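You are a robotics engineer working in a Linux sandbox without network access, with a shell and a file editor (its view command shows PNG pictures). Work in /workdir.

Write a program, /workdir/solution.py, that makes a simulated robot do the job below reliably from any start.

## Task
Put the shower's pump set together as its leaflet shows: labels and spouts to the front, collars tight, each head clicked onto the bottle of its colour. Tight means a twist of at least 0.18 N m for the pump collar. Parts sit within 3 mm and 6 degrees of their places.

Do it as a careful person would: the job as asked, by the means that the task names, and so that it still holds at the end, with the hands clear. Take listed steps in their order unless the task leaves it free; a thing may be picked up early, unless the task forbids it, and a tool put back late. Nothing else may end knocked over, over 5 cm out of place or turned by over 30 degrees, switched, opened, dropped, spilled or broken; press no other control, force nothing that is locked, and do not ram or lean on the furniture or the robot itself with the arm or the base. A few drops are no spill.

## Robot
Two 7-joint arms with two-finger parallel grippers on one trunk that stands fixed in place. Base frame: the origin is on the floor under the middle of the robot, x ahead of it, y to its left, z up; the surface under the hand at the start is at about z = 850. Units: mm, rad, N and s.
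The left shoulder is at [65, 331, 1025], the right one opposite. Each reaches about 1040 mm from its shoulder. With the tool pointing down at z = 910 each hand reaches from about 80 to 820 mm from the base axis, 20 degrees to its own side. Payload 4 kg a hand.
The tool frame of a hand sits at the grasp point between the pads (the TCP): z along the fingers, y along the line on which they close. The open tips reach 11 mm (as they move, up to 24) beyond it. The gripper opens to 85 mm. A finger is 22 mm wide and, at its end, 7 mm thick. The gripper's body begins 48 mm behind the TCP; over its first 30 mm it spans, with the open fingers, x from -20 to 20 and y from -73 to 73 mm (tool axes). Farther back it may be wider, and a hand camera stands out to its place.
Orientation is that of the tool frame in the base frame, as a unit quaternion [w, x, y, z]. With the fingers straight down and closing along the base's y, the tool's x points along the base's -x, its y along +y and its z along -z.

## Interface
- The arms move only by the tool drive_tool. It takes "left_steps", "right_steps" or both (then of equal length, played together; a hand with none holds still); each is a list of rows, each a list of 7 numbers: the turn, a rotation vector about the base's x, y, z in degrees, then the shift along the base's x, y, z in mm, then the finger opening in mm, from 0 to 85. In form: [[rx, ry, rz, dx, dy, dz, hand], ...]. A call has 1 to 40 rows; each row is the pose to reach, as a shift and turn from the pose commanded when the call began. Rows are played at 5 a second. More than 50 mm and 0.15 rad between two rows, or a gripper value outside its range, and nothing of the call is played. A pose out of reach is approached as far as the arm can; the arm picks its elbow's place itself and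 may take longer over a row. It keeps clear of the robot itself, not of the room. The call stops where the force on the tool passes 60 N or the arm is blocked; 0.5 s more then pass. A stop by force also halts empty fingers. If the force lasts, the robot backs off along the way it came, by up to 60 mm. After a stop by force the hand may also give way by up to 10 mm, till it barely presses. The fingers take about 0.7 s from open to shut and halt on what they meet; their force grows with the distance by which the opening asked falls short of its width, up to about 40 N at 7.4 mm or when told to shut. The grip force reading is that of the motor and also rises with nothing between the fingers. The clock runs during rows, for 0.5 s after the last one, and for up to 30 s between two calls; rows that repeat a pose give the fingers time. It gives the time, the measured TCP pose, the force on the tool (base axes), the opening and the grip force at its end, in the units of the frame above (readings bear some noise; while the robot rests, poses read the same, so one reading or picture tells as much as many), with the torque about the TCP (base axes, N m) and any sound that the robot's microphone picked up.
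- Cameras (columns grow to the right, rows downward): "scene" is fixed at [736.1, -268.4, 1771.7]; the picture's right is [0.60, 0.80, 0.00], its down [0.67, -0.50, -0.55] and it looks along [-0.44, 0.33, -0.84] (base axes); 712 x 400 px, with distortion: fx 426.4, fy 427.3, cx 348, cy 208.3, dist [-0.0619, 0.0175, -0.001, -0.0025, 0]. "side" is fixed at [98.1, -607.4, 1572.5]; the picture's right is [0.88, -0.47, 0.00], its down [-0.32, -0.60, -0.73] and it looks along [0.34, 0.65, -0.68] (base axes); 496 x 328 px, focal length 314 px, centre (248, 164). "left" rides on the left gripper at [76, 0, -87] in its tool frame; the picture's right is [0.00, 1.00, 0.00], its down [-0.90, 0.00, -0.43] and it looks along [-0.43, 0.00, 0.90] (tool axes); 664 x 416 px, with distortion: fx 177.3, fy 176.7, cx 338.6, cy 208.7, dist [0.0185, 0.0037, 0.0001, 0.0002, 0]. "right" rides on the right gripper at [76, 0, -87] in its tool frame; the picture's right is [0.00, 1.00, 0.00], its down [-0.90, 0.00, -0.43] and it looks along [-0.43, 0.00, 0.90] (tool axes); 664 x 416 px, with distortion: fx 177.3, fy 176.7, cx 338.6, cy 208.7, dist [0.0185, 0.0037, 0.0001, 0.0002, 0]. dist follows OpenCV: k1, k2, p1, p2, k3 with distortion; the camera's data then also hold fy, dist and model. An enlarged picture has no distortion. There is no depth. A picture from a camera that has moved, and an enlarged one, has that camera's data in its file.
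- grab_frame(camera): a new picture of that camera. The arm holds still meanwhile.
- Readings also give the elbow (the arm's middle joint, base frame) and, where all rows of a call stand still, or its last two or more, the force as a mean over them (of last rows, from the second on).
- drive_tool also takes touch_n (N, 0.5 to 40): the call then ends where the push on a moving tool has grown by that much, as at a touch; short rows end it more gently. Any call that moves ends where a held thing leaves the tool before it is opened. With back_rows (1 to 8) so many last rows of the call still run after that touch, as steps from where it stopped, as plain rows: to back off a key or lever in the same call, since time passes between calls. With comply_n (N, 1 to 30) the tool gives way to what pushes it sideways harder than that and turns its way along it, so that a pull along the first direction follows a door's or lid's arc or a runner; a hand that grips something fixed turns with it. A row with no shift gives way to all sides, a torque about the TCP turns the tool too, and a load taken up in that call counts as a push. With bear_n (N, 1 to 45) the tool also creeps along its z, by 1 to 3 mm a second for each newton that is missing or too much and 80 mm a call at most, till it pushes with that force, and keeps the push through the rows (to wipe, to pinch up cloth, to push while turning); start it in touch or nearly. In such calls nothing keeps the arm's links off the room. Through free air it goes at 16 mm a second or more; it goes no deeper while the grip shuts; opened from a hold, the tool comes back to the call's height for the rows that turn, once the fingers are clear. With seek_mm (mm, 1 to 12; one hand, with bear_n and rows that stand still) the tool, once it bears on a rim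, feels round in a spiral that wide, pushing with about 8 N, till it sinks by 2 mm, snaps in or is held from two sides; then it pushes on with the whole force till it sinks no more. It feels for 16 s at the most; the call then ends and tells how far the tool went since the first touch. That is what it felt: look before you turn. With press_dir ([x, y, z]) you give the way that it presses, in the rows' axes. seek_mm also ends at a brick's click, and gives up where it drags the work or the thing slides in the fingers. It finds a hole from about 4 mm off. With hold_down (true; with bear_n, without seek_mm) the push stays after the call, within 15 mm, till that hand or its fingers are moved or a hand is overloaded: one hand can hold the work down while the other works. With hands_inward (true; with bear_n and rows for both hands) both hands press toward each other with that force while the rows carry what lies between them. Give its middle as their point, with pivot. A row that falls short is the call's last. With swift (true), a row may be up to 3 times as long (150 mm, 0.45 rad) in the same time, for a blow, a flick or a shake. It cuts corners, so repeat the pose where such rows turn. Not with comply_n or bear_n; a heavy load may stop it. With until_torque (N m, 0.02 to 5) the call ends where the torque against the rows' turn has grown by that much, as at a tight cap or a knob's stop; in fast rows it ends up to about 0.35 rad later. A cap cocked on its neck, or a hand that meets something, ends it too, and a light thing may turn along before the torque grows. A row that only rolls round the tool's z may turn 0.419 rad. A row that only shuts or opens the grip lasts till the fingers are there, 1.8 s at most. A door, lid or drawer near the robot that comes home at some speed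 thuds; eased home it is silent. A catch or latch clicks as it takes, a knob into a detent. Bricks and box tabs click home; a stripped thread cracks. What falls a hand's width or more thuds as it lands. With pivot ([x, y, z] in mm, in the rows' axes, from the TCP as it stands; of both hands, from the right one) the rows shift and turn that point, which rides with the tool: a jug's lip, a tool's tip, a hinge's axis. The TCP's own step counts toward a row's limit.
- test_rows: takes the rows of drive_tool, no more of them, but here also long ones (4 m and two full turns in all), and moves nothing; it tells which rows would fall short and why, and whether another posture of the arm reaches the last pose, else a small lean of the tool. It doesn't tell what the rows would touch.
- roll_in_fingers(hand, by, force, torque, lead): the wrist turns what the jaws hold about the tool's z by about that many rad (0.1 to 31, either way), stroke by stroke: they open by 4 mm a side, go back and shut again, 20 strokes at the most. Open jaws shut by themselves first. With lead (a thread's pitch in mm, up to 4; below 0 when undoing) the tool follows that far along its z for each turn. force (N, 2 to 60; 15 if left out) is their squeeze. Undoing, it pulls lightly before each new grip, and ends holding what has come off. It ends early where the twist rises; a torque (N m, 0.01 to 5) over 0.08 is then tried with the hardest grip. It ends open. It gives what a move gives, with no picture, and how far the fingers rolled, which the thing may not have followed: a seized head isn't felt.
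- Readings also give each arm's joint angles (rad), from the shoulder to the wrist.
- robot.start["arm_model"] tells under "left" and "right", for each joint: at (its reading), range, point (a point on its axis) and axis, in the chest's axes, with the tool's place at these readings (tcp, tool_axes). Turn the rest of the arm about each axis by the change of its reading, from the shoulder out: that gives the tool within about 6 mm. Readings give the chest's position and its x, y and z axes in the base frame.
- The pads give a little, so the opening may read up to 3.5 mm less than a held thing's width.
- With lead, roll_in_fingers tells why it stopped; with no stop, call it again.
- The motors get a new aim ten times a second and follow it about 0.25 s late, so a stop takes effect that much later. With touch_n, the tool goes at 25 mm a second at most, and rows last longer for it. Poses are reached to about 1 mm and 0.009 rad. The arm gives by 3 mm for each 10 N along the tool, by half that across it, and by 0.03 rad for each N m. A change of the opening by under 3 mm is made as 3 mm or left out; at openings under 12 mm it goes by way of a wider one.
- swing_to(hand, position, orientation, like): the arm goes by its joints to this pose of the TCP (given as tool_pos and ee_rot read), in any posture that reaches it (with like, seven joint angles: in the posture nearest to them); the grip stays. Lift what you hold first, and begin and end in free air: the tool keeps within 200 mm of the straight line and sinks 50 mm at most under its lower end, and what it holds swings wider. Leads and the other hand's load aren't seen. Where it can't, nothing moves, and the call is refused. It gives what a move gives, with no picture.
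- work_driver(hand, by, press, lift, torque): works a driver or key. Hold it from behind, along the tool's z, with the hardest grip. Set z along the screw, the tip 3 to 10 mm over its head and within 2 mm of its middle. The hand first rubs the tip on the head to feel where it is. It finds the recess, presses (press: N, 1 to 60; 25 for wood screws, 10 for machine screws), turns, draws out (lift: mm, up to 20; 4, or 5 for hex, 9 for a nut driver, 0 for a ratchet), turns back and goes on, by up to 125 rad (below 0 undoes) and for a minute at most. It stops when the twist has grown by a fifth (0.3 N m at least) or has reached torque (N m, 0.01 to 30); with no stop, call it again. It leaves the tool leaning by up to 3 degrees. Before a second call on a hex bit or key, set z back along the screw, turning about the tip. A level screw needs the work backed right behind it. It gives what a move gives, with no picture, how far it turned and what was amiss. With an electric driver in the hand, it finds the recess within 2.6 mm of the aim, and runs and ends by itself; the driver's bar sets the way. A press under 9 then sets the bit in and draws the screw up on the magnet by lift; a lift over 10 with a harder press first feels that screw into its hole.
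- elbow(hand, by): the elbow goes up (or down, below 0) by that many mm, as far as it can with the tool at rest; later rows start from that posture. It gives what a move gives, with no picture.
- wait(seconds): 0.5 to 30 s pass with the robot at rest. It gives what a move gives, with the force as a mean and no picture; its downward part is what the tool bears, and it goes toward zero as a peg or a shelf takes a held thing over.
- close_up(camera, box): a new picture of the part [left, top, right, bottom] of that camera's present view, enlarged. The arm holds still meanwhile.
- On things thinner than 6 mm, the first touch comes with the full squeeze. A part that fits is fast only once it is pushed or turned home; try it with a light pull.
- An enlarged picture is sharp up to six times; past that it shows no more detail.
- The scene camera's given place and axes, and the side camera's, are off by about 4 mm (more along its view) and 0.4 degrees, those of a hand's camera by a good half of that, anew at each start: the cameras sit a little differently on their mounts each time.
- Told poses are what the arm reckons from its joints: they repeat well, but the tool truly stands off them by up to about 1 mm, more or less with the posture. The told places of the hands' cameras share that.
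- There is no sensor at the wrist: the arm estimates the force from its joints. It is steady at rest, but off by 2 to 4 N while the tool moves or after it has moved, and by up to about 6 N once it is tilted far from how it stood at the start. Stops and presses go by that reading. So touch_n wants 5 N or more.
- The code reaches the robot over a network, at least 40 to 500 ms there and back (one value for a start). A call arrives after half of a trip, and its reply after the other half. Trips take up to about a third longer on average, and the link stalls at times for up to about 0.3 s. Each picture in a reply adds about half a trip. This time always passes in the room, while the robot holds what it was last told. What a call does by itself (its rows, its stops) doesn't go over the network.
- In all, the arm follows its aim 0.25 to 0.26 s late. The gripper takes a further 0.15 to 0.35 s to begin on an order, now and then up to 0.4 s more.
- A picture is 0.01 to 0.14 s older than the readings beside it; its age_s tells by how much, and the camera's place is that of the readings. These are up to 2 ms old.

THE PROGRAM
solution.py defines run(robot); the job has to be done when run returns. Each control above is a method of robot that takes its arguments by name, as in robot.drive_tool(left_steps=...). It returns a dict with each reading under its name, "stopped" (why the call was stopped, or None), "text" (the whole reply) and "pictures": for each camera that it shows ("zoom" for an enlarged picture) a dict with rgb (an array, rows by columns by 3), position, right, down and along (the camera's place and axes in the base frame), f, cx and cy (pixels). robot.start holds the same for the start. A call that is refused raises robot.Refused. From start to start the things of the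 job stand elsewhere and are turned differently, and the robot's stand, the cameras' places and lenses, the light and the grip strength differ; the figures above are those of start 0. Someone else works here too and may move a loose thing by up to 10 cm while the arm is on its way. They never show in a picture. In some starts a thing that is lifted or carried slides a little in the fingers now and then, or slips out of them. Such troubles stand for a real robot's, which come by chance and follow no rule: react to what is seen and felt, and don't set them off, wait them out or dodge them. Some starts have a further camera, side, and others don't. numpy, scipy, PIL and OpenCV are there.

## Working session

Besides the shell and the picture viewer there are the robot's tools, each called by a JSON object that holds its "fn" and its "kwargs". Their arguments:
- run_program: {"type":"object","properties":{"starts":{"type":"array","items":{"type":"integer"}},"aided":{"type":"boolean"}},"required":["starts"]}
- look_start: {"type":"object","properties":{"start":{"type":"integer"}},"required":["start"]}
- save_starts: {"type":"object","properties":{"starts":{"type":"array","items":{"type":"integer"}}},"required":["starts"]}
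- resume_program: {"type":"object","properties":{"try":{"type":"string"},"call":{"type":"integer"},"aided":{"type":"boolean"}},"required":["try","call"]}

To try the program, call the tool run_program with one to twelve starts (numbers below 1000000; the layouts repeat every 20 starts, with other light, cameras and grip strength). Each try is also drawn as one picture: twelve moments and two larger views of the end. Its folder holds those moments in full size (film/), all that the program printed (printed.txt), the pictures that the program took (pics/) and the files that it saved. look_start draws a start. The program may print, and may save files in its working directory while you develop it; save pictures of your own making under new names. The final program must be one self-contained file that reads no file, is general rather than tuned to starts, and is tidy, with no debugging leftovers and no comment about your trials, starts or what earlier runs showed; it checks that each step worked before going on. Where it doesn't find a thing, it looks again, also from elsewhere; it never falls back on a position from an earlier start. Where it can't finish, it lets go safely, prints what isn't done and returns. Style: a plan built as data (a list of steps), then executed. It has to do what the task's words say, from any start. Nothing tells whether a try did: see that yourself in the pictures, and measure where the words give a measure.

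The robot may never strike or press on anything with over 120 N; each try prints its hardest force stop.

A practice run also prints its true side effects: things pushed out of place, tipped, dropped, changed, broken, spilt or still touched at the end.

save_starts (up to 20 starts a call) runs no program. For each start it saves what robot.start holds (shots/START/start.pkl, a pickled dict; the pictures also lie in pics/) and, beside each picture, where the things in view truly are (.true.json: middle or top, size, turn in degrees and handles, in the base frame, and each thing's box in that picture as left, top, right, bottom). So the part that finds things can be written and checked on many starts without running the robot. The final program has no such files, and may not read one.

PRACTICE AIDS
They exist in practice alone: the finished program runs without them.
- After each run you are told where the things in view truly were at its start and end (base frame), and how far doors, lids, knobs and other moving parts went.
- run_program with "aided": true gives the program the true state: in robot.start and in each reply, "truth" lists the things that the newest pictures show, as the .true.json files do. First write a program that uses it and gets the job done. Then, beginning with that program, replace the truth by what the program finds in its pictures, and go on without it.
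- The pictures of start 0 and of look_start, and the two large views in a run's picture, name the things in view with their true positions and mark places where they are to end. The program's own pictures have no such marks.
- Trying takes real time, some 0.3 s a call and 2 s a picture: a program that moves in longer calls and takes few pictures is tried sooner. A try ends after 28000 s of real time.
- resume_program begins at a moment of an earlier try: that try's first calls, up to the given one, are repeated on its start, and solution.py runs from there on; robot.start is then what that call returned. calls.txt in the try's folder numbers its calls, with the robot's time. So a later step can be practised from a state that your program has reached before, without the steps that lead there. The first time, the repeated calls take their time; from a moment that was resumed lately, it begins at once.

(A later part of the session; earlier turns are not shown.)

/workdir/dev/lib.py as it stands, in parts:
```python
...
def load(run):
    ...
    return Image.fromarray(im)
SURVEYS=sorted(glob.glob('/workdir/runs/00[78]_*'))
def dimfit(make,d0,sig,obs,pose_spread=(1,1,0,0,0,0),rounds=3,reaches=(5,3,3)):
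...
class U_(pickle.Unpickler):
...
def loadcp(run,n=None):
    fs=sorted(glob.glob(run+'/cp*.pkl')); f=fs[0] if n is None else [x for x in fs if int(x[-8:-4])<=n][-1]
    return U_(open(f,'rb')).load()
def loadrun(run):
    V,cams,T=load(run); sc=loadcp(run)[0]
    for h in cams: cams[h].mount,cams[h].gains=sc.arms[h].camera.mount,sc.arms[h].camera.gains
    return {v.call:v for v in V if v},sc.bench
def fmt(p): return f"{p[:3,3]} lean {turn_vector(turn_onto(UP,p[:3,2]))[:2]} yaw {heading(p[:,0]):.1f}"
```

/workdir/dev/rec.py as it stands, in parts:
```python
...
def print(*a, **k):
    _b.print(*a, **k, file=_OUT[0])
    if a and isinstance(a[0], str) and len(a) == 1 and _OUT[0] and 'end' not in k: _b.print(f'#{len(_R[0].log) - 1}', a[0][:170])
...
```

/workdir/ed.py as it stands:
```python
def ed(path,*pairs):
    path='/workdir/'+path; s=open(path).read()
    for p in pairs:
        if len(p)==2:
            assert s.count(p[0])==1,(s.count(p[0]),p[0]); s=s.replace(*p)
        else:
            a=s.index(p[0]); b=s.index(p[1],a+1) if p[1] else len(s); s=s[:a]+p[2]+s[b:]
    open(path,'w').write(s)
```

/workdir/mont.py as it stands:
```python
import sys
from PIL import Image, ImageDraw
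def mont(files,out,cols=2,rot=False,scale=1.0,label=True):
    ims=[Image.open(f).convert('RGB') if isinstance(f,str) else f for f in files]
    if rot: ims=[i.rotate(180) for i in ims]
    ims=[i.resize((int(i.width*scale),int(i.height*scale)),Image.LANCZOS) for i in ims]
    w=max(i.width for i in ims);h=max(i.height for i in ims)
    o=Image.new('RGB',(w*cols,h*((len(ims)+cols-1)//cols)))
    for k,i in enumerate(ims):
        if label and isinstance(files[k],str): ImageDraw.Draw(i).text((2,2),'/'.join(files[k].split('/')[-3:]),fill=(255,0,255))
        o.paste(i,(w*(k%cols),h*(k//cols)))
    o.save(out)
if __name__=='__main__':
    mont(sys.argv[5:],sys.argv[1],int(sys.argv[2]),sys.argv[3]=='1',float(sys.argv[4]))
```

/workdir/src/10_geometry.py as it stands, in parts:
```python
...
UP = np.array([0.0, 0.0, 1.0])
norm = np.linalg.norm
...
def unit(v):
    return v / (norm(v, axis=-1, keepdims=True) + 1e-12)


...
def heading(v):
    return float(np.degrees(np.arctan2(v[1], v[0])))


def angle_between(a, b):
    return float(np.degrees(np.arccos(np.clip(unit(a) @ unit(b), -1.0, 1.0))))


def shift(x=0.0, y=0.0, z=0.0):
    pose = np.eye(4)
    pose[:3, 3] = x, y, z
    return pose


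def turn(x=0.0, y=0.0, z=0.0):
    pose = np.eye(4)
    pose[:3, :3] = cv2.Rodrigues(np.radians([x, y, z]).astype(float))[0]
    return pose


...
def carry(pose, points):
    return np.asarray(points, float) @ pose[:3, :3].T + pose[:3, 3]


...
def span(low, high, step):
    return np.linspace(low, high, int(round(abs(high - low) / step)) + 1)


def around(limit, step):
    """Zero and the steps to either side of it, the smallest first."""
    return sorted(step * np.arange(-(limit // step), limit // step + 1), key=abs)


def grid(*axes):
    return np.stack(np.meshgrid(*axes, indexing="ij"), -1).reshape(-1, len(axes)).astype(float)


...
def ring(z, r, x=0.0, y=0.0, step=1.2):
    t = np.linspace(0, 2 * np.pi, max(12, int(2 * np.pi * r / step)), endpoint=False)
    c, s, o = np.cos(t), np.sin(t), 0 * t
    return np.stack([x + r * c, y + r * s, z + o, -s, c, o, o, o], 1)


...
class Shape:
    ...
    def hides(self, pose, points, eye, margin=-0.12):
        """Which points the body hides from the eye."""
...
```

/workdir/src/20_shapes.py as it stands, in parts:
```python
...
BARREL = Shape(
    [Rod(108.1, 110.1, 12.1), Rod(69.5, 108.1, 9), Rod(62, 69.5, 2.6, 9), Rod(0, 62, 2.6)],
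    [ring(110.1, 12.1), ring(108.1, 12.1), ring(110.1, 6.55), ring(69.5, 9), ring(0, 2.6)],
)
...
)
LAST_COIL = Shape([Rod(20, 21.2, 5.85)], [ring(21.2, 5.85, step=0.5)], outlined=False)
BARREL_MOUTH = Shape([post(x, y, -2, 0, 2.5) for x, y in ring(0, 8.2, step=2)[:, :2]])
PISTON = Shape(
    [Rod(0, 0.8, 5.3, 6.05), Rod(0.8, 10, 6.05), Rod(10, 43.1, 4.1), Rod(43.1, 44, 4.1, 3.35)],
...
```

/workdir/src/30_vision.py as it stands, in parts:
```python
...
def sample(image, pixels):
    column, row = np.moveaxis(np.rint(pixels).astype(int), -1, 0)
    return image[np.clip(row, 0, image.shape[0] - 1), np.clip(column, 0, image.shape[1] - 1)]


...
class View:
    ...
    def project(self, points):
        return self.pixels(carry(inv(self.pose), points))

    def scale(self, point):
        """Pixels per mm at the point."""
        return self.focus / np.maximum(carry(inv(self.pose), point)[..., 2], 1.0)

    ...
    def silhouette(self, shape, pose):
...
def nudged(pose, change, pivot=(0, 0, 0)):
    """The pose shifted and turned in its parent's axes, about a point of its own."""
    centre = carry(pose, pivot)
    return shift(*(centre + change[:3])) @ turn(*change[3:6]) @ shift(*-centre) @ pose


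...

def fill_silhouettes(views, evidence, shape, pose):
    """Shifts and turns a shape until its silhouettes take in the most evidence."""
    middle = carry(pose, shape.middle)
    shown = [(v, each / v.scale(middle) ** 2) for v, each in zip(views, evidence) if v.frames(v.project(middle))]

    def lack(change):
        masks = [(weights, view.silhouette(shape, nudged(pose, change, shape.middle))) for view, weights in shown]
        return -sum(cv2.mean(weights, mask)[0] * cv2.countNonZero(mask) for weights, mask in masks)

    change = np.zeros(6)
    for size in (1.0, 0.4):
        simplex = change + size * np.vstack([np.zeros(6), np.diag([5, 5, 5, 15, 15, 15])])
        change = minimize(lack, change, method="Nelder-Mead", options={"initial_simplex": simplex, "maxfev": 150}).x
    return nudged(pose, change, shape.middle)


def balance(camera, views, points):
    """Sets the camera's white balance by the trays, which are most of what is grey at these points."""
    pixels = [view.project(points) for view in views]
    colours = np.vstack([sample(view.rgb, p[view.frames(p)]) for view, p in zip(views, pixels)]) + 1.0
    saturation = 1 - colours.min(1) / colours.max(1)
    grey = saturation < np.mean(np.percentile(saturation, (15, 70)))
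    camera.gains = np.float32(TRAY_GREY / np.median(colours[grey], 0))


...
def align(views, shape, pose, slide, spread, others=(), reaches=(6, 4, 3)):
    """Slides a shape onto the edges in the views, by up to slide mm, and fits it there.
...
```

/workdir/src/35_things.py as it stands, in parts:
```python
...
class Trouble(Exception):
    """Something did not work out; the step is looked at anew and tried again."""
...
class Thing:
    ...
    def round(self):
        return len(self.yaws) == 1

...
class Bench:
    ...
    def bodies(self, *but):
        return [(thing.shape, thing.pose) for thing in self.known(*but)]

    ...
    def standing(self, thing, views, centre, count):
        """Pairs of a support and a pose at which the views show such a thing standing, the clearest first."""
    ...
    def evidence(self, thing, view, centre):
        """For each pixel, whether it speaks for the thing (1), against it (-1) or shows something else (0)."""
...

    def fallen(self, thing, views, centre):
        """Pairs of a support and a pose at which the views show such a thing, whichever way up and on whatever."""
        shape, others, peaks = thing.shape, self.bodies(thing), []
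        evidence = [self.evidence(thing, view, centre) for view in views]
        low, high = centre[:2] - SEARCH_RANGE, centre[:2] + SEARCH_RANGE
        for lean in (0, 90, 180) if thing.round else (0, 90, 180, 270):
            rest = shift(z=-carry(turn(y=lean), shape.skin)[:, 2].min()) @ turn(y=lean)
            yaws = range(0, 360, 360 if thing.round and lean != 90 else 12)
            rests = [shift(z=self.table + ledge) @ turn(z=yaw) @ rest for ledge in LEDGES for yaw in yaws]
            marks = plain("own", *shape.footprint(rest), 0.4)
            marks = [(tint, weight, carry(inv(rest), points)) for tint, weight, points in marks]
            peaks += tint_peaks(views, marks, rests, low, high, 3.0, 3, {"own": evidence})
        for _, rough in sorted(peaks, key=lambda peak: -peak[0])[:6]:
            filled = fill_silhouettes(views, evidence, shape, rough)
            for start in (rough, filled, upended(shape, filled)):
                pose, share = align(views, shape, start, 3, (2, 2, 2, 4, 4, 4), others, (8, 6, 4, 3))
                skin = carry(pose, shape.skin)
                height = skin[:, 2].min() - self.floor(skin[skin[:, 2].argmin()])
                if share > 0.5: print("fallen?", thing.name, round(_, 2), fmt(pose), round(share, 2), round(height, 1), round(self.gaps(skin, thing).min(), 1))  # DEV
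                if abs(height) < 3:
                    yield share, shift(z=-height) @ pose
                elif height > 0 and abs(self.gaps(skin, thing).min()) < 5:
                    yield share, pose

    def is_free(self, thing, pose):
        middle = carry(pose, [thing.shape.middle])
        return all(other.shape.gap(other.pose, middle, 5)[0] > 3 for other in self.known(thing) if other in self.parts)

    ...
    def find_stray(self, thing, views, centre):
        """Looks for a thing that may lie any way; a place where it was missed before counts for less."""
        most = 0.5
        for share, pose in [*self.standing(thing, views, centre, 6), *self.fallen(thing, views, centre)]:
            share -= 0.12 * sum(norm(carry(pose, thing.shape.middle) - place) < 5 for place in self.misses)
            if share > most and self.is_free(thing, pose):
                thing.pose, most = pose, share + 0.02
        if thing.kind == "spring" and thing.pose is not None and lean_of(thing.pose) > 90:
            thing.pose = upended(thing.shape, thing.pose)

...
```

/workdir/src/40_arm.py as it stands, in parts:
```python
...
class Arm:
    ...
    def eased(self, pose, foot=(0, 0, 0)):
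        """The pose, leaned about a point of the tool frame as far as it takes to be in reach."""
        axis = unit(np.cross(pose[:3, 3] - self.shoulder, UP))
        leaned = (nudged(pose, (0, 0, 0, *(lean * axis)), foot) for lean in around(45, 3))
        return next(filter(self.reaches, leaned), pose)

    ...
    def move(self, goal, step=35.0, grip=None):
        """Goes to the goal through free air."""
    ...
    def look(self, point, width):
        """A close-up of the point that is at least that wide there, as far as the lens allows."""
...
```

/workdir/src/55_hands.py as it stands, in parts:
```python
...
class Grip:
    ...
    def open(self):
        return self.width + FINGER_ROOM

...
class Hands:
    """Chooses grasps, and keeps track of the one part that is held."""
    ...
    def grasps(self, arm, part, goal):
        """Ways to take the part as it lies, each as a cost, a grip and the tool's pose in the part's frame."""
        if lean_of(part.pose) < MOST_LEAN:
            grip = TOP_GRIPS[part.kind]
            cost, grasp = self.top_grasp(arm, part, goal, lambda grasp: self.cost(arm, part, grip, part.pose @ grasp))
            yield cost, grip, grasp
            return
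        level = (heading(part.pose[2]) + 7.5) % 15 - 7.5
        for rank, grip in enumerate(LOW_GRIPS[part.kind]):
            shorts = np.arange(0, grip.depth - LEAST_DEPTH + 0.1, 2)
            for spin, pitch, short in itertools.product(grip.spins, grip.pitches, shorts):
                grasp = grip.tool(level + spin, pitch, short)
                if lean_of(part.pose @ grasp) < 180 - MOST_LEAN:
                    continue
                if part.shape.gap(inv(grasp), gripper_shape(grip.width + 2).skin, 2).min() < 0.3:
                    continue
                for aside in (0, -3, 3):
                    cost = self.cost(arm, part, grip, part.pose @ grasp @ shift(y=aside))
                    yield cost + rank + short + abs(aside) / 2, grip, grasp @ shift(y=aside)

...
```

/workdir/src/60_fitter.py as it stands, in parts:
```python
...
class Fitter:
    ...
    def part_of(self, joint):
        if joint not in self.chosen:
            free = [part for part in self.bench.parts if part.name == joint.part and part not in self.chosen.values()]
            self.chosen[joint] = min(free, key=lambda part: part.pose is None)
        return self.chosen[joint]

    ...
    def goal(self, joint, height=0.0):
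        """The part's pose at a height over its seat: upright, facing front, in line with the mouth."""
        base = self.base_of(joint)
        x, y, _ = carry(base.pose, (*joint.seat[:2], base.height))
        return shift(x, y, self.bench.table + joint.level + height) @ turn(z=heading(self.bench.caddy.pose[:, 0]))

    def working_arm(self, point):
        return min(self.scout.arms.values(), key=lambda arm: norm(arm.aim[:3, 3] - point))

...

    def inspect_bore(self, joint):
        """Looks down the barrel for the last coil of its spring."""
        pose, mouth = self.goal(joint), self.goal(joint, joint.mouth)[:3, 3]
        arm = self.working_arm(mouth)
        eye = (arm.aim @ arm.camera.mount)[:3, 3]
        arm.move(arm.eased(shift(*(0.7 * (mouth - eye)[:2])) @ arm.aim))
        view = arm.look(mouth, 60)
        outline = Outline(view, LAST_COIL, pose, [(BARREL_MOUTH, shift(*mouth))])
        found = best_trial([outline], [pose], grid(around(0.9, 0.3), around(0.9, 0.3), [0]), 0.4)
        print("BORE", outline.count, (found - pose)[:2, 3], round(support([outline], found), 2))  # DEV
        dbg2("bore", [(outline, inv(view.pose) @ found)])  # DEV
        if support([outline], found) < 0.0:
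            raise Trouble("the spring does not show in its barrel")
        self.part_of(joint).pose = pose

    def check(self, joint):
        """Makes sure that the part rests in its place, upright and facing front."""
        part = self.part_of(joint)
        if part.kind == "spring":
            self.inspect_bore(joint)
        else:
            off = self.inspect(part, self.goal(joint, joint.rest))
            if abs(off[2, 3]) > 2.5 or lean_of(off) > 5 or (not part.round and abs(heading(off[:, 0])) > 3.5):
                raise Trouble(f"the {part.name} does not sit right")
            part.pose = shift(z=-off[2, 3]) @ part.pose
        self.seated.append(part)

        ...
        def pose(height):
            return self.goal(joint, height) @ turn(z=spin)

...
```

```bash
cd /workdir; grep 'FOUND\|sweep\|^pass\|BORE\|^to \|fixture\|calib' runs/025_start4/out.txt | cut -c1-170; awk '/# 109 /,/# 166 /' runs/025_start4/out.txt | grep -v 'pic \|slide?' | cut -c1-150 | head -75
```

```text
fixture caddy [393.97 -58.73 850.  ] lean [0. 0.] yaw -45.1 0.83 1
calibrated left [396.19 -57.49 850.44] 0.8952786860984181 0.9822437948944627 [ 77.55  -4.01 -92.19]
calibrated right [395.96 -57.36 850.61] 0.9338127791551821 0.975116791015827 [ 79.23   1.57 -90.17]
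fixture tray [401.32 239.89 850.52] lean [0. 0.] yaw -0.2 0.52 8
fixture tray [ 401.16 -359.5   850.52] lean [0. 0.] yaw 0.4 0.68 1
fixture leaflet [563.16 -90.41 850.52] lean [0. 0.] yaw 0.5 0.88 1
to insert the blue bottle: FORCED DROP lean 50
FOUND blue bottle [447.18   7.23 877.68] lean [-87.69 -10.77] yaw -21.7
to insert the blue bottle: the blue bottle is out of reach
FOUND blue bottle [436.77 104.53 878.87] lean [90.54  9.48] yaw -25.8
pass 1.6 [ -0.     0.   124.53] lean [-0. -0.] yaw 45.0 [ 430.     31.82 1148.7 ] lean [45.  0.] yaw 90.0 [real 404 cpu 121]
to insert the blue bottle: the fingers did not get hold of the blue bottle
pass 1.6 [ -0.     0.   124.53] lean [-0. -0.] yaw 45.0 [ 430.     31.82 1148.7 ] lean [45.  0.] yaw 90.0 [real 437 cpu 123]
to insert the blue bottle: the fingers did not get hold of the blue bottle
to insert the spring of the orange bottle: FORCED DROP lean 40
FOUND spring [ 432.57 -199.    856.33] lean [86.22  3.3 ] yaw 97.2
sweep 17.9 [ 411.74 -215.51  879.64] lean [-0. -0.] yaw 15.0 [17.39  4.66] [real 624 cpu 144]
to insert the spring of the orange bottle: the spring had to be pushed clear first
FOUND spring [ 443.18 -196.91  856.17] lean [85.36 24.3 ] yaw 20.6
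pass 12.0 [-0.   0.  37.9] lean [-0. -0.] yaw 90.0 [ 370.      2.47 1183.  ] lean [-45.   0.] yaw -110.8 [real 685 cpu 162]
BORE 33 [0. 0.] 0.95
BORE 34 [ 0.3 -0.9] 0.82
BORE 33 [0.3 0. ] 0.99
to insert the piston of the orange bottle: FORCED DROP lean 30
FOUND piston [ 356.22 -208.4   857.07] lean [-92.59   8.15] yaw 173.4
pass 0.8 [-0.   -0.   50.88] lean [ 0. -0.] yaw 135.0 [ 370.     -3.54 1176.99] lean [-45.   0.] yaw -157.8 [real 862 cpu 179]
to insert the collar of the orange bottle: FORCED DROP lean 40
FOUND collar [ 351.75 -298.53  871.46] lean [-87.56 -21.55] yaw -1.7
pass 8.4 [ 0.   -0.   25.99] lean [0. 0.] yaw -90.0 [ 370.     -4.24 1176.28] lean [-45.   0.] yaw 90.0 [real 1040 cpu 198]
to insert the orange head of the orange bottle: FORCED DROP lean 40
FOUND orange head [ 428.67 -141.63  884.62] lean [-136.91 -115.91] yaw 9.6
pass 31.6 [-0.    0.   32.66] lean [-0. -0.] yaw 60.0 [ 370.     -3.   1180.52] lean [-90.   0.] yaw -0.0 [real 1523 cpu 214]
to insert the brush: FORCED DROP lean 30
FOUND brush [354.96  86.61 864.95] lean [-89.15   4.24] yaw 87.8
pass 1.0 [ -0.    -0.   108.73] lean [ 0. -0.] yaw 105.0 [ 370.     31.82 1148.7 ] lean [45.  0.] yaw -90.0 [real 1715 cpu 228]
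to insert the funnel: FORCED DROP lean 30
FOUND funnel [357.47  82.5  854.24] lean [-59.79  26.9 ] yaw 95.7
pass 2.3 [ 1.94 -3.36 65.49] lean [12.99  7.5 ] yaw 120.0 [ 430.      6.   1170.13] lean [30.  0.] yaw -56.3 [real 1857 cpu 245]
   # 109 drive l  t 203.8 [474.4, 29.7, 1100.0] F [-2.7, -1.9, -1.4] Tz 0.36 op 49.7 0.1 j7 1.834 
to insert the blue bottle: FORCED DROP lean 50
STEP insert the blue bottle [real 234 cpu 36]
   # 110 drive l  t 208.3 [462.3, 33.1, 1149.1] F [0.7, -0.1, 1.0] Tz -0.14 op 85.1 0.1 j7 -0.454 
   # 113 drive l  t 210.7 [374.8, -26.0, 1126.7] F [0.1, -0.8, 0.1] Tz 0.29 op 85.1 0.1 j7 -0.789 
   # 116 drive l  t 213.8 [483.2, 185.1, 1154.5] F [-0.2, -0.8, -0.4] Tz 0.19 op 85.1 0.1 j7 -0.112 
fallen? blue bottle 1.02 [445.45   8.89 866.42] lean [-84.39 -10.89] yaw 165.6 0.58 -14.7 -14.7
fallen? blue bottle 0.99 [447.18   7.23 876.22] lean [-87.69 -10.77] yaw -21.7 0.68 -1.5 -1.5
fallen? blue bottle 0.99 [445.74   6.29 874.28] lean [-90.2   -9.75] yaw 12.8 0.68 -6.0 -6.0
fallen? blue bottle 0.94 [432.87 105.42 873.76] lean [94.16 12.51] yaw 165.4 0.55 -15.8 -15.8
fallen? blue bottle 0.93 [433.59 105.51 874.57] lean [94.25 11.81] yaw 162.1 0.54 -14.5 -14.5
FOUND blue bottle [447.18   7.23 877.68] lean [-87.69 -10.77] yaw -21.7
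to insert the blue bottle: the blue bottle is out of reach
STEP insert the blue bottle [real 282 cpu 72]
   # 119 drive l  t 246.1 [444.7, 59.3, 1154.1] F [0.8, 0.7, -0.5] Tz 0.09 op 85.1 0.1 j7 -0.396 
   # 122 drive l  t 248.5 [341.2, 59.4, 1126.2] F [0.2, 0.3, 0.6] Tz -0.12 op 85.1 0.1 j7 -0.817 
   # 125 drive l  t 251.5 [476.4, 230.2, 1155.8] F [-0.5, 0.2, -0.3] Tz 0.05 op 85.1 0.0 j7 0.024 
fallen? blue bottle 1.06 [445.76   6.46 875.39] lean [-89.9   -9.28] yaw -170.3 0.66 -4.0 -4.0
fallen? blue bottle 1.01 [445.78   6.55 875.32] lean [-89.7   -9.26] yaw 7.8 0.67 -3.7 -3.7
fallen? blue bottle 0.93 [434.31 103.94 877.77] lean [94.95  7.38] yaw 160.8 0.56 -12.1 -12.1
fallen? blue bottle 0.91 [435.21 104.12 879.02] lean [95.92  6.24] yaw 156.2 0.56 -12.3 -12.3
   # 128 drive l  t 284.2 [380.2, 77.5, 1156.9] F [0.7, 0.4, 0.3] Tz 0.03 op 85.1 0.0 j7 -0.398 
   # 131 drive l  t 287.2 [232.6, 236.3, 1125.8] F [0.0, -0.7, -0.2] Tz 0.26 op 85.1 0.2 j7 -0.979 
   # 134 drive l  t 290.5 [380.3, 394.3, 1156.1] F [0.8, 0.3, -0.2] Tz 0.12 op 85.1 0.1 j7 -0.208 
fallen? blue bottle 0.97 [446.98   7.05 877.05] lean [-90.71  -9.29] yaw -136.5 0.78 -2.0 -2.0
fallen? blue bottle 0.96 [447.     7.08 877.01] lean [-90.59  -9.43] yaw 38.5 0.77 -1.9 -1.9
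fallen? blue bottle 0.96 [435.87 118.54 874.43] lean [88.27  8.73] yaw -134.1 0.59 -7.6 -2.6
fallen? blue bottle 0.95 [446.05  25.82 913.37] lean [-141.83  -19.02] yaw -85.6 0.6 -35.4 -35.4
fallen? blue bottle 0.93 [438.71  94.89 897.76] lean [121.46   9.38] yaw 100.1 0.51 -27.3 -27.3
fallen? blue bottle 0.88 [437.34 106.29 879.84] lean [95.25  8.94] yaw 110.2 0.62 -6.7 -6.7
fallen? blue bottle 0.87 [436.77 104.53 876.89] lean [90.54  9.48] yaw -25.8 0.73 -2.0 -2.0
FOUND blue bottle [436.77 104.53 878.87] lean [90.54  9.48] yaw -25.8
grasp left 1.2 45 [12.25  0.36 45.  ] lean [-2.62 89.96] yaw -144.6
   # 137 swing l  t 310.8 [442.0, 58.8, 1092.3] F [-0.6, -0.1, -0.3] Tz 0.07 op 85.1 0.1 j7 -2.26 
   # 138 drive l  t 312.5 [441.1, 59.5, 1092.4] F [-0.4, 0.0, -0.2] Tz 0.16 op 62.5 0.1 j7 -2.26 
   # 139 drive l  t 314.8 [440.7, 58.6, 929.9] F [0.9, 0.9, 0.2] Tz 0.14 op 62.5 0.0 j7 -2.251 
PICK blue bottle [436.21 105.05 878.9 ] lean [90.51 10.22] yaw -27.8 moved [-0.56  0.52  0.03] 0.67
   # 141 drive l {'touch_n': 8} t 318.0 [441.1, 60.0, 889.7] F [-0.5, 0.8, 0.4] Tz 0.28 op 62.5 0.0 j7 -2.248 
   # 142 drive l  t 319.7 [441.0, 60.1, 890.0] F [-0.5, 1.0, 0.6] Tz 0.34 op 52.0 22.6 j7 -2.248 
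   # 143 drive l  t 321.6 [441.3, 59.6, 935.2] F [0.3, -0.3, -1.1] Tz -0.06 op 52.0 23.1 j7 -2.253 
pass 1.6 [ -0.     0.   124.53] lean [-0. -0.] yaw 45.0 [ 430.     31.82 1148.7 ] lean [45.  0.] yaw 90.0 [real 404 cpu 121]
   # 144 drive l  t 325.4 [441.1, 59.3, 1148.6] F [0.6, -0.2, -0.2] Tz 0.02 op 52.0 22.8 j7 -2.26 
   # 145 drive r  t 326.9 [345.8, -377.4, 1148.8] F [1.7, -1.8, -3.0] Tz -0.02 op 85.1 0.1 j7 0.724 
   # 146 drive r  t 331.5 [430.2, -126.6, 1307.3] F [1.1, -3.1, -2.2] Tz -0.09 op 34.4 0.0 j7 2.164 
   # 147 drive l  t 333.8 [426.9, 79.1, 1259.6] F [-1.5, -2.7, -0.9] Tz 0.23 op 52.0 22.9 j7 -1.689 
   # 148 drive l  t 335.7 [429.6, 8.0, 1188.3] F [-1.6, -1.7, -0.5] Tz 0.31 op 52.0 22.8 j7 -1.674 
   # 151 drive r {'touch_n': 8} t 341.6 [430.6, -56.5, 1236.1] F [0.5, -1.6, -0.9] Tz -0.04 op 34.4 0.0 j7 2.192 
   # 152 drive r  t 343.3 [430.6, -56.6, 1236.3] F [0.5, -1.9, -1.0] Tz -0.04 op 20.3 0.0 j7 2.192 
   # 153 drive r  t 344.8 [430.6, -56.6, 1236.3] F [0.4, -1.9, -0.8] Tz -0.06 op 34.4 0.0 j7 2.192 
   # 154 drive r  t 347.9 [429.9, -127.0, 1307.2] F [0.7, -0.8, -4.1] Tz -0.08 op 34.4 0.1 j7 2.168 
   # 155 drive l  t 349.2 [429.6, 8.3, 1188.6] F [-1.7, -1.7, -0.7] Tz 0.35 op 52.0 22.7 j7 -1.674 
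to insert the blue bottle: the fingers did not get hold of the blue bottle
STEP insert the blue bottle [real 436 cpu 122]
pass 1.6 [ -0.     0.   124.53] lean [-0. -0.] yaw 45.0 [ 430.     31.82 1148.7 ] lean [45.  0.] yaw 90.0 [real 437 cpu 123]
   # 156 drive r  t 351.4 [429.9, -126.9, 1307.2] F [0.7, -1.1, -3.6] Tz 0.02 op 34.4 0.0 j7 2.176 
   # 157 drive l  t 352.9 [426.4, 79.7, 1259.7] F [-1.4, -1.4, -1.4] Tz 0.12 op 52.0 23.0 j7 -1.693 
   # 158 drive l  t 355.1 [429.9, 8.7, 1188.6] F [-1.8, -2.1, -1.4] Tz 0.33 op 52.0 22.9 j7 -1.677 
   # 161 drive r {'touch_n': 8} t 361.1 [430.6, -55.7, 1236.4] F [0.4, -2.4, -2.2] Tz -0.05 op 34.4 0.1 j7 2.199 
   # 162 drive r  t 363.0 [430.6, -55.7, 1236.6] F [0.9, -2.4, -2.8] Tz -0.06 op 20.3 0.1 j7 2.189 
   # 163 drive r  t 364.7 [430.6, -55.8, 1236.6] F [0.8, -2.5, -2.7] Tz -0.07 op 34.4 0.1 j7 2.189 
   # 164 drive r  t 367.6 [430.6, -126.8, 1307.0] F [1.6, -1.9, -3.1] Tz 0.11 op 34.4 0.0 j7 2.162 
   # 165 drive l  t 369.0 [430.0, 8.8, 1188.8] F [-1.9, -1.9, -1.2] Tz 0.37 op 52.0 22.9 j7 -1.677 
to insert the blue bottle: the fingers did not get hold of the blue bottle
gave up to insert the blue bottle
   # 166 drive r  t 373.5 [346.7, -377.8, 1080.5] F [1.0, -0.4, -2.0] Tz 0.16 op 34.4 0.0 j7 0.843 
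```

```bash
cd /workdir && ls runs/025_start4/*bore*; rm -f v/*.png; python - <<'E'
from mont import mont
from PIL import Image
import glob
fs=sorted(glob.glob('runs/025_start4/*bore*'))+sorted(glob.glob('runs/024_start2/*bore*'))[:2]
mont([Image.open(f).crop((212,88,452,328)) for f in fs],'v/a.png',6,scale=1.0)
mont(['runs/025_start4/d0140_pick_blue_bottle.jpg'],'v/b.png',1,scale=0.8)
E
```

```text
runs/025_start4/d0297_bore.jpg
runs/025_start4/d0299_bore.jpg
runs/025_start4/d0325_bore.jpg
```

View /workdir/v/a.png

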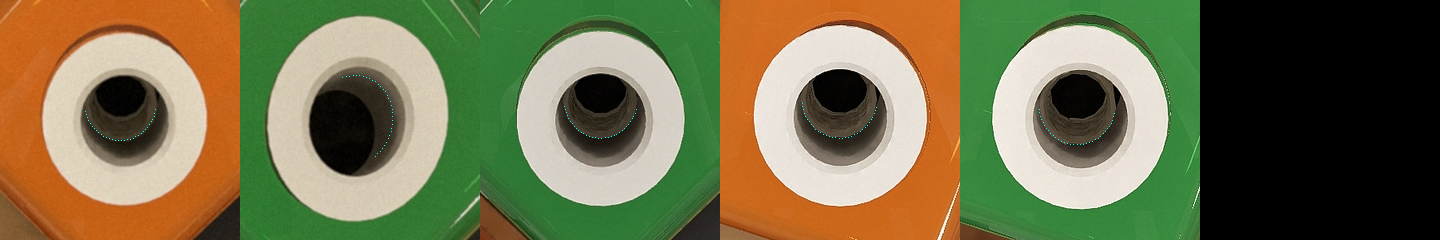

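View /workdir/v/b.png

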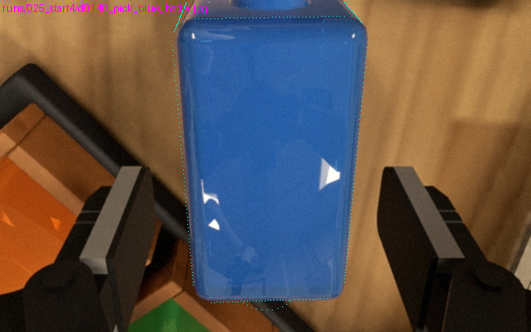

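```bash
cd /workdir/dev && cat > b1.py <<'E'
from lib import *
for run in ('025_start4','024_start2'):
    V,B=loadrun('/workdir/runs/'+run)
    for f in sorted(glob.glob(f'/workdir/runs/{run}/*bore*')):
        n=int(os.path.basename(f)[1:5]); v=V[n]; sc,ft,plan=loadcp('/workdir/runs/'+run,n+3)
        bs=[p for j,p in ft.chosen.items() if j.part=='barrel']; b=min(bs,key=lambda b:norm(v.project(carry(b.pose,UP*110))-(332,208)))
        P,sh=align([v],BARREL,b.pose,2,(1,1,0,0,0,0),sc.bench.bodies(b)); m=carry(P,UP*110); g=cv2.GaussianBlur(v.rgb.mean(2).astype(np.float32),(0,0),.7)
        def bright(z,r):
            p=ring(z,r,step=.3)[:,:3]+m-UP*38; p=p[~BARREL_MOUTH.hides(shift(*m),p,v.eye,0.3)]; d=unit((m-v.eye)[:2]); p=p[unit((p-m)[:,:2])@d>0.5]; return np.median(sample(g,v.project(p))) if len(p) else np.nan
        print(run,n,(P-b.pose)[:2,3],round(sh,2),'angle',round(angle_between(v.eye-m,UP),1),'floor',np.array([bright(0,r) for r in span(3,7,.5)]).round(),'top',np.array([bright(21,r) for r in span(4,7,.25)]).round())
E
python b1.py
```

```text
025_start4 297 [-0.3  -0.56] 0.81 angle 8.1 floor [ 3.  3.  3. 11. 43. 41. 41. 42. 45.] top [43. 45. 47. 49. 55. 56. 50. 31. 28. 27. 29. 31. 35.]
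025_start4 299 [-0.8   0.27] 0.82 angle 6.1 floor [ 7.  7.  7.  6.  7.  6.  5.  8. 37.] top [ 6. 11. 31. 35. 36. 37. 38. 39. 40. 41. 42. 45. 47.]
025_start4 325 [-0.27 -0.05] 0.88 angle 8.7 floor [ 3.  2.  2. 35. 49. 36. 39. 40. 42.] top [40. 51. 54. 56. 58. 57. 33. 23. 24. 27. 30. 34. 39.]
024_start2 267 [-0.1  -0.01] 0.85 angle 8.0 floor [ 3.  3.  3. 38. 51. 49. 51. 53. 58.] top [57. 64. 70. 71. 72. 70. 37. 34. 34. 36. 39. 42. 48.]
024_start2 287 [ 0.05 -0.06] 0.86 angle 8.2 floor [ 4.  4.  4.  4.  5. 45. 52. 48. 52.] top [48. 52. 52. 54. 57. 67. 69. 67. 69. 42. 40. 46. 48.]
024_start2 308 [-0.08  0.22] 0.85 angle 8.0 floor [ 3.  3.  3.  3.  5. 56. 45. 44. 48.] top [45. 47. 46. 49. 54. 55. 60. 65. 65. 39. 32. 37. 41.]
```

```bash
cd /workdir && python - <<'E'
from ed import ed
ed('src/20_shapes.py',('LAST_COIL =','PISTON = ',''))
ed('src/60_fitter.py',('    def inspect_bore','    def check(','''    def inspect_bore(self, joint):
        """Looks down the barrel: its far wall only brightens upward, unless a spring's coils stand before it."""
        mouth = self.goal(joint, joint.mouth)[:3, 3]
        arm = self.working_arm(mouth)
        off = ((arm.aim @ arm.camera.mount)[:3, 3] - mouth)[:2]
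        arm.move(arm.eased(shift(*(22 * unit(off) - off)) @ arm.aim))
        view = arm.look(mouth, 60)
        sides = [shift(*mouth) @ turn(z=heading(mouth - view.eye) + angle) for angle in around(40, 5)]
        wall = np.array([carry(side, grid([6.5], [0], span(-36, -4, 0.5))) for side in sides])
        light = np.median(sample(view.rgb.mean(2), view.project(wall)), 0) + 10
        print("BORE", round((light / np.maximum.accumulate(light)).min(), 2))  # DEV
        if (light / np.maximum.accumulate(light)).min() > 0.8:
            raise Trouble("the spring does not show in its barrel")
        self.part_of(joint).pose = self.goal(joint)

'''))
E
cd dev; cat > b1.py <<'E'
from lib import *
for run in ('025_start4','024_start2'):
    V,B=loadrun('/workdir/runs/'+run)
    for f in sorted(glob.glob(f'/workdir/runs/{run}/*bore*')):
        n=int(os.path.basename(f)[1:5]); view=v=V[n]; sc,ft,plan=loadcp('/workdir/runs/'+run,n+3)
        bs=[p for j,p in ft.chosen.items() if j.part=='barrel']; b=min(bs,key=lambda b:norm(v.project(carry(b.pose,UP*110))-(332,208))); o=[]
        for d in ((0,0,0),(1,0,0),(-1,0,0),(0,1,0),(0,-1,0)):
          mouth=carry(b.pose,UP*110)+d
          sides = [shift(*mouth) @ turn(z=heading(mouth - view.eye) + angle) for angle in around(40, 5)]
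          wall = np.array([carry(side, grid([6.5], [0], span(-36, -4, 0.5))) for side in sides])
          light = np.median(sample(view.rgb.mean(2), view.project(wall)), 0) + 10
          o.append((light / np.maximum.accumulate(light)).min())
        print(n,np.array(o))
V,B=loadrun('/workdir/runs/025_start4')
sc,part,centre=U_(open('/workdir/runs/025_start4/se0118.pkl','rb')).load()
views=[V[k] for k in V if 110<k<=118]
sc.bench.find_stray(part,views,centre); print(fmt(part.pose),heading(part.pose[2]))
H=Hands(sc); print(sorted(round(c,1) for c,_,_ in H.grasps(sc.arms['left'],part,None))[:5])
E
python b1.py | grep -v fallen
```

```text
297 [0.48 0.5  0.5  0.6  0.54]
299 [0.95 0.94 0.96 0.96 0.98]
325 [0.45 0.44 0.45 0.5  0.49]
267 [0.51 0.47 0.5  0.5  0.57]
287 [0.54 0.57 0.57 0.58 0.77]
308 [0.52 0.52 0.54 0.52 0.69]
[447.18   7.23 877.68] lean [-87.69 -10.77] yaw -21.7 -3.0060240220557963
[]
```

```bash
cd /workdir && python - <<'E'
from ed import ed
ed('src/60_fitter.py',('.min() > 0.8:','.min() > 0.85:'))
ed('src/55_hands.py',('level = (heading(part.pose[2]) + 7.5) % 15 - 7.5','level = 0 if part.kind == "bottle" else heading(part.pose[2])'))
ed('src/30_vision.py',('def fill_silhouettes','def balance','''def coverage(views, evidence, shape, pose):
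    """The evidence within a shape's silhouettes, and their area, both in square mm."""
    middle, sums = carry(pose, shape.middle), np.array([0.0, 1.0])
    for view, weights in zip(views, evidence):
        mask = view.silhouette(shape, pose)
        if area := cv2.countNonZero(mask) / view.scale(middle) ** 2:
            sums += cv2.mean(weights, mask)[0] * area, area
    return sums


def fill_silhouettes(views, evidence, shape, pose):
    """Shifts and turns a shape until its silhouettes take in the most evidence."""

    def lack(change):
        return -coverage(views, evidence, shape, nudged(pose, change, shape.middle))[0]

    change = np.zeros(6)
    for size in (1.0, 0.4):
        simplex = change + size * np.vstack([np.zeros(6), np.diag([5, 5, 5, 15, 15, 15])])
        change = minimize(lack, change, method="Nelder-Mead", options={"initial_simplex": simplex, "maxfev": 150}).x
    return nudged(pose, change, shape.middle)


'''))
ed('src/35_things.py',
('    def fallen(self, thing, views, centre):','    def fallen(self, thing, views, evidence, centre):'),
('        evidence = [self.evidence(thing, view, centre) for view in views]\n',''),
('        most = 0.5\n','        if thing.kind == "spring"','''        evidence, most = [self.evidence(thing, view, centre) for view in views], 0.5
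        for share, pose in [*self.standing(thing, views, centre, 6), *self.fallen(thing, views, evidence, centre)]:
            merit = share + 0.5 * np.divide(*coverage(views, evidence, thing.shape, pose))
            merit -= 0.15 * sum(norm(carry(pose, thing.shape.middle) - place) < 5 for place in self.misses)
            if share > 0.45: print("stray?", thing.name, fmt(pose), round(share, 2), round(merit, 2), self.is_free(thing, pose))  # DEV
            if share > 0.5 and merit > most and self.is_free(thing, pose):
                thing.pose, most = pose, merit + 0.03
'''),
('                if share > 0.5: print("fallen?"','                if abs(height) < 3',''))
E
cd dev; cat > f2.py <<'E'
from lib import *
import builtins
for run in sys.argv[1:]:
    run,_,only=run.partition(':')
    V,B=loadrun('/workdir/runs/'+run)
    for f in sorted(glob.glob(f'/workdir/runs/{run}/se*pkl')):
        n=int(f[-8:-4])
        if only and str(n) not in only.split(','): continue
        sc,part,centre=U_(open(f,'rb')).load(); views=[V[k] for k in V if k<=n][-6:]; L=[]
        print=lambda *a:L.append(a); t=time.time(); sc.bench.find_stray(part,views,centre); print=builtins.print
        L=sorted([l for l in L if l[-1]],key=lambda l:-l[-2])
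        print(n,part.name,f'{time.time()-t:.0f}s',part.pose is not None and fmt(part.pose),[(float(l[3]),float(l[4]),l[2][1:4]+l[2].split('lean')[1][1:7]) for l in L[:5]],flush=True)
E
python f2.py 025_start4 > /tmp/a.txt & python f2.py 024_start2 >/tmp/b.txt; wait; cat /tmp/a.txt /tmp/b.txt
```

```text
stray? blue bottle [447.18   7.23 877.68] lean [-87.69 -10.77] yaw -21.7 0.68 1.01 True
118 blue bottle 32s [447.18   7.23 877.68] lean [-87.69 -10.77] yaw -21.7 []
127 blue bottle 32s False []
stray? blue bottle [448.13   5.33 913.98] lean [-86.79  -8.55] yaw -53.7 0.49 0.69 True
stray? blue bottle [446.96   7.02 879.35] lean [-90.88  -9.2 ] yaw 47.0 0.77 0.94 True
136 blue bottle 14s [446.96   7.02 879.35] lean [-90.88  -9.2 ] yaw 47.0 []
stray? spring [ 534.23 -337.6   850.5 ] lean [ 0.01 -0.04] yaw -0.0 0.66 0.66 False
stray? spring [ 456.06 -221.65  850.52] lean [0.07 0.01] yaw 0.0 0.51 0.51 False
stray? spring [ 432.71 -199.1   856.31] lean [84.97  1.02] yaw -94.9 0.48 0.9 True
stray? spring [ 433.4  -220.64  857.74] lean [-93.65  -3.59] yaw -82.8 0.53 0.95 True
stray? spring [ 433.27 -220.89  858.44] lean [-95.8   -3.22] yaw -163.7 0.5 0.91 True
stray? spring [ 433.32 -220.91  858.69] lean [-96.5   -3.55] yaw -178.9 0.5 0.92 True
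stray? spring [ 433.35 -220.89  858.51] lean [-95.95  -3.52] yaw -177.1 0.5 0.92 True
stray? spring [ 433.31 -220.86  858.96] lean [-97.12  -3.5 ] yaw 124.0 0.49 0.9 True
246 spring 15s [ 432.57 -199.    856.33] lean [86.22  3.3 ] yaw 97.2 []
stray? spring [ 534.08 -337.38  850.54] lean [-0.07  0.03] yaw -0.0 0.68 0.69 False
stray? spring [ 455.97 -221.82  850.53] lean [-0.    0.02] yaw -0.0 0.53 0.54 False
stray? spring [ 449.31 -219.11  856.31] lean [-83.44 -15.6 ] yaw 105.0 0.48 0.85 True
stray? spring [ 449.29 -217.73  856.34] lean [-86.67 -25.66] yaw -162.1 0.53 0.94 True
stray? spring [ 444.83 -197.53  856.35] lean [86.05 16.25] yaw -85.7 0.47 0.87 True
stray? spring [ 450.15 -217.6   856.24] lean [-84.8  -29.37] yaw 17.9 0.52 0.92 True
stray? spring [ 450.15 -217.61  856.23] lean [-84.44 -29.37] yaw -161.0 0.52 0.92 True
264 spring 11s [ 443.13 -196.93  856.19] lean [85.92 25.44] yaw 17.9 []
stray? piston [ 345.91 -248.94  855.54] lean [-0.05  0.05] yaw -0.0 0.83 0.83 False
stray? piston [ 368.92 -424.72  855.52] lean [-0.01  0.04] yaw -0.0 0.91 0.9 False
stray? piston [ 356.22 -208.4   857.02] lean [-92.55   8.16] yaw 172.7 0.79 1.24 True
stray? piston [ 356.2  -208.4   857.04] lean [-92.33   8.24] yaw -94.5 0.79 1.24 True
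stray? piston [ 356.21 -208.39  856.96] lean [-92.43   8.22] yaw -169.6 0.79 1.24 True
stray? piston [ 357.84 -165.02  856.46] lean [88.71 -0.36] yaw 7.2 0.56 0.9 True
stray? piston [ 356.22 -208.4   856.97] lean [-92.56   8.17] yaw 173.9 0.8 1.23 True
stray? piston [ 361.96 -165.42  856.48] lean [ 83.66 -14.17] yaw -98.7 0.56 0.87 True
stray? piston [ 356.22 -208.39  856.98] lean [-92.58   8.16] yaw 3.1 0.8 1.23 True
stray? piston [ 356.22 -208.4   857.05] lean [-92.5    8.18] yaw -9.4 0.8 1.24 True
351 piston 9s [ 356.22 -208.4   857.02] lean [-92.55   8.16] yaw 172.7 []
stray? collar [ 412.95 -255.01  855.41] lean [-0.03  0.08] yaw -0.0 0.9 0.9 False
stray? collar [ 414.24 -400.37  855.53] lean [-0.01 -0.  ] yaw 0.0 0.87 0.87 False
430 collar 7s False []
stray? collar [ 414.13 -399.84  855.44] lean [0.   0.02] yaw 0.0 0.94 0.94 False
stray? collar [ 413.29 -254.8   855.54] lean [ 0.02 -0.07] yaw -0.0 0.89 0.9 False
stray? collar [ 347.58 -282.7   871.41] lean [84.98 22.21] yaw -106.8 0.6 0.98 True
stray? collar [ 351.75 -298.53  871.46] lean [-87.56 -21.55] yaw -1.7 0.77 1.21 True
stray? collar [ 391.18 -143.27  866.42] lean [-64.75  61.06] yaw 46.5 0.5 0.77 True
443 collar 7s [ 351.75 -298.53  871.46] lean [-87.56 -21.55] yaw -1.7 []
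stray? orange head [386.26  21.21 866.52] lean [ 0.05 -0.03] yaw -117.3 0.48 0.46 False
stray? orange head [ 428.67 -141.63  884.62] lean [-136.91 -115.91] yaw 9.6 0.91 1.05 True
stray? orange head [ 428.68 -141.65  884.65] lean [ -66.89 -166.29] yaw 9.5 0.9 1.04 True
stray? orange head [ 428.52 -141.6   869.66] lean [0.07 0.3 ] yaw -168.2 0.68 0.8 True
stray? orange head [ 428.65 -141.72  869.66] lean [-0.32 -0.22] yaw -169.0 0.66 0.78 True
stray? orange head [ 428.49 -141.64  869.76] lean [0.02 0.65] yaw -172.3 0.64 0.77 True
stray? orange head [ 428.7  -141.66  884.68] lean [ -13.26 -178.53] yaw 9.4 0.87 1.01 True
stray? orange head [405.22 -11.08 878.09] lean [-70.72  58.85] yaw -136.0 0.88 0.98 False
stray? orange head [438.4  -37.02 871.24] lean [13.37 21.57] yaw -137.5 0.6 0.65 False
546 orange head 9s [ 428.67 -141.63  884.62] lean [-136.91 -115.91] yaw 9.6 []
stray? brush [354.96  86.61 864.95] lean [-89.15   4.24] yaw 87.8 0.77 1.17 True
stray? brush [354.96  86.61 864.74] lean [-89.13   4.24] yaw 173.3 0.77 1.17 True
642 brush 7s [354.96  86.61 864.95] lean [-89.15   4.24] yaw 87.8 []
stray? funnel [357.45  82.72 854.32] lean [-59.38  26.81] yaw 125.2 0.8 1.06 True
703 funnel 9s [357.45  82.72 854.32] lean [-59.38  26.81] yaw 125.2 []
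stray? barrel [350.08 198.81 855.47] lean [0.99 0.59] yaw 0.0 0.77 0.77 False
stray? barrel [391.03  36.29 866.69] lean [-8.79 91.71] yaw -170.5 0.63 0.93 True
stray? barrel [392.64  32.84 854.96] lean [-11.4   85.24] yaw 89.4 0.82 1.22 True
stray? barrel [391.99  32.83 855.4 ] lean [-11.36  85.44] yaw 11.6 0.79 1.2 True
stray? barrel [392.61  32.82 854.61] lean [-11.41  85.09] yaw 89.9 0.82 1.22 True
stray? barrel [523.71  99.35 856.12] lean [79.47  2.04] yaw 1.8 0.46 0.86 True
170 barrel 8s [392.64  32.84 854.96] lean [-11.4   85.24] yaw 89.4 []
stray? spring [ 330.27 -312.32  855.51] lean [ 0.02 -0.1 ] yaw -0.0 0.55 0.95 True
stray? spring [ 263.47 -378.01  855.5 ] lean [0.02 0.03] yaw 0.0 0.55 0.56 False
stray? spring [ 263.54 -287.59  855.51] lean [-0.   -0.02] yaw 0.0 0.58 0.58 False
stray? spring [ 330.41 -312.35  855.18] lean [-1.54  0.75] yaw 39.9 0.59 0.98 True
stray? spring [ 330.74 -311.91  876.85] lean [ 114.13 -137.38] yaw -140.2 0.55 0.94 True
stray? spring [ 330.14 -312.6   876.86] lean [-84.66 157.02] yaw -175.1 0.5 0.9 True
stray? spring [ 330.76 -311.77  876.86] lean [ 128.   -124.31] yaw 172.9 0.55 0.94 True
stray? spring [ 330.51 -312.23  855.14] lean [-1.26  0.47] yaw -5.4 0.6 0.99 True
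stray? spring [ 330.41 -312.26  855.17] lean [-1.35  0.76] yaw -153.7 0.6 0.99 True
stray? spring [ 330.76 -311.85  876.87] lean [ 126.83 -125.43] yaw 38.8 0.55 0.94 True
stray? spring [ 330.76 -311.89  876.84] lean [ 122.84 -129.7 ] yaw -151.0 0.55 0.94 True
stray? spring [ 330.54 -312.24  855.14] lean [-1.27  0.42] yaw 28.0 0.59 0.98 True
247 spring 10s [ 330.41 -312.35  855.18] lean [-1.54  0.75] yaw 39.9 []
stray? green head [ 449.93 -312.25  855.5 ] lean [-0.02 -0.02] yaw -51.8 0.5 0.81 True
stray? green head [ 449.8  -312.07  874.85] lean [143.42  91.82] yaw 125.3 0.49 0.85 True
stray? green head [ 449.78 -311.9   875.14] lean [149.8   74.36] yaw 125.8 0.51 0.87 True
stray? green head [ 452.6  -314.03  857.96] lean [ -6.37 -11.19] yaw -60.7 0.51 0.81 True
stray? green head [ 445.78 -305.48  866.38] lean [77.19 45.93] yaw 29.6 0.77 1.2 True
stray? green head [ 445.83 -305.47  866.36] lean [77.05 45.81] yaw 28.6 0.78 1.21 True
stray? green head [ 454.65 -320.07  867.67] lean [-80.59 -48.68] yaw -174.8 0.64 0.86 True
stray? green head [ 450.53 -312.63  856.03] lean [-1.89 -1.96] yaw -51.8 0.51 0.82 True
stray? green head [ 452.36 -308.47  860.65] lean [16.6  -8.04] yaw -52.5 0.51 0.8 True
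stray? green head [ 454.87 -319.91  867.58] lean [-79.17 -51.15] yaw 147.1 0.61 0.84 True
532 green head 11s [ 445.78 -305.48  866.38] lean [77.19 45.93] yaw 29.6 []
stray? green head [ 447.18 -315.63  855.49] lean [-0.05  0.01] yaw -61.6 0.45 0.73 True
stray? green head [ 441.37 -306.43  866.43] lean [75.5  47.96] yaw 27.9 0.78 1.2 True
stray? green head [ 441.38 -306.45  866.41] lean [75.46 47.91] yaw 27.9 0.79 1.21 True
stray? green head [ 451.02 -321.15  867.52] lean [-78.31 -51.33] yaw -169.9 0.64 0.89 True
stray? green head [ 447.13 -314.85  857.19] lean [-4.88 -7.34] yaw -60.9 0.47 0.71 True
stray? green head [ 447.53 -315.81  855.98] lean [-1.23 -2.15] yaw -60.5 0.48 0.77 True
stray? green head [ 451.26 -320.96  867.43] lean [-77.25 -52.55] yaw -179.5 0.61 0.86 True
stray? green head [ 441.71 -306.79  866.34] lean [75.88 47.09] yaw 28.0 0.75 1.16 True
550 green head 12s [ 441.37 -306.43  866.43] lean [75.5  47.96] yaw 27.9 []
stray? green head [ 446.55 -313.27  855.53] lean [-0.01 -0.03] yaw -54.0 0.45 0.56 True
stray? green head [ 449.19 -313.59  857.29] lean [-0.66 -9.35] yaw -63.4 0.47 0.49 True
stray? green head [ 442.37 -307.15  866.39] lean [74.91 49.06] yaw 30.2 0.77 1.04 True
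stray? green head [ 442.41 -307.16  866.37] lean [74.72 48.67] yaw 27.9 0.77 1.05 True
stray? green head [ 452.03 -322.2   868.01] lean [-77.34 -49.38] yaw -154.4 0.58 0.68 True
stray? green head [ 452.17 -321.66  867.81] lean [-78.08 -53.73] yaw 175.4 0.6 0.69 True
stray? green head [ 442.54 -307.5   870.09] lean [73.19 48.9 ] yaw 27.8 0.68 0.92 True
stray? green head [ 452.01 -321.73  867.89] lean [-79.12 -52.56] yaw -83.5 0.56 0.76 True
stray? green head [ 442.48 -307.07  866.35] lean [76.04 47.98] yaw 39.0 0.64 0.85 True
570 green head 13s [ 442.37 -307.15  866.39] lean [74.91 49.06] yaw 30.2 []
stray? funnel [209.19 297.89 850.46] lean [0.04 0.19] yaw 0.0 0.94 0.97 True
stray? funnel [208.98 297.93 850.54] lean [0.08 0.4 ] yaw 6.8 0.94 0.97 True
stray? funnel [208.98 298.   850.54] lean [0.15 0.39] yaw 43.2 0.92 0.95 True
stray? funnel [209.06 298.2  850.54] lean [0.36 0.32] yaw 166.3 0.89 0.92 True
stray? funnel [208.98 298.04 850.54] lean [0.21 0.4 ] yaw 160.4 0.91 0.94 True
649 funnel 13s [209.19 297.89 850.46] lean [0.04 0.19] yaw 0.0 []
stray? funnel [209.33 297.97 850.65] lean [-0.05  0.01] yaw -0.0 0.9 0.78 True
stray? funnel [209.37 297.85 850.52] lean [-0.09  0.11] yaw 3.6 0.91 0.78 True
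stray? funnel [209.42 297.81 850.52] lean [-0.14  0.04] yaw 7.0 0.89 0.77 True
stray? funnel [209.38 298.21 850.53] lean [0.26 0.04] yaw -169.7 0.87 0.74 True
stray? funnel [182.9  313.43 857.35] lean [19.  33.7] yaw -103.9 0.56 0.74 True
667 funnel 15s [209.33 297.97 850.65] lean [-0.05  0.01] yaw -0.0 []
```

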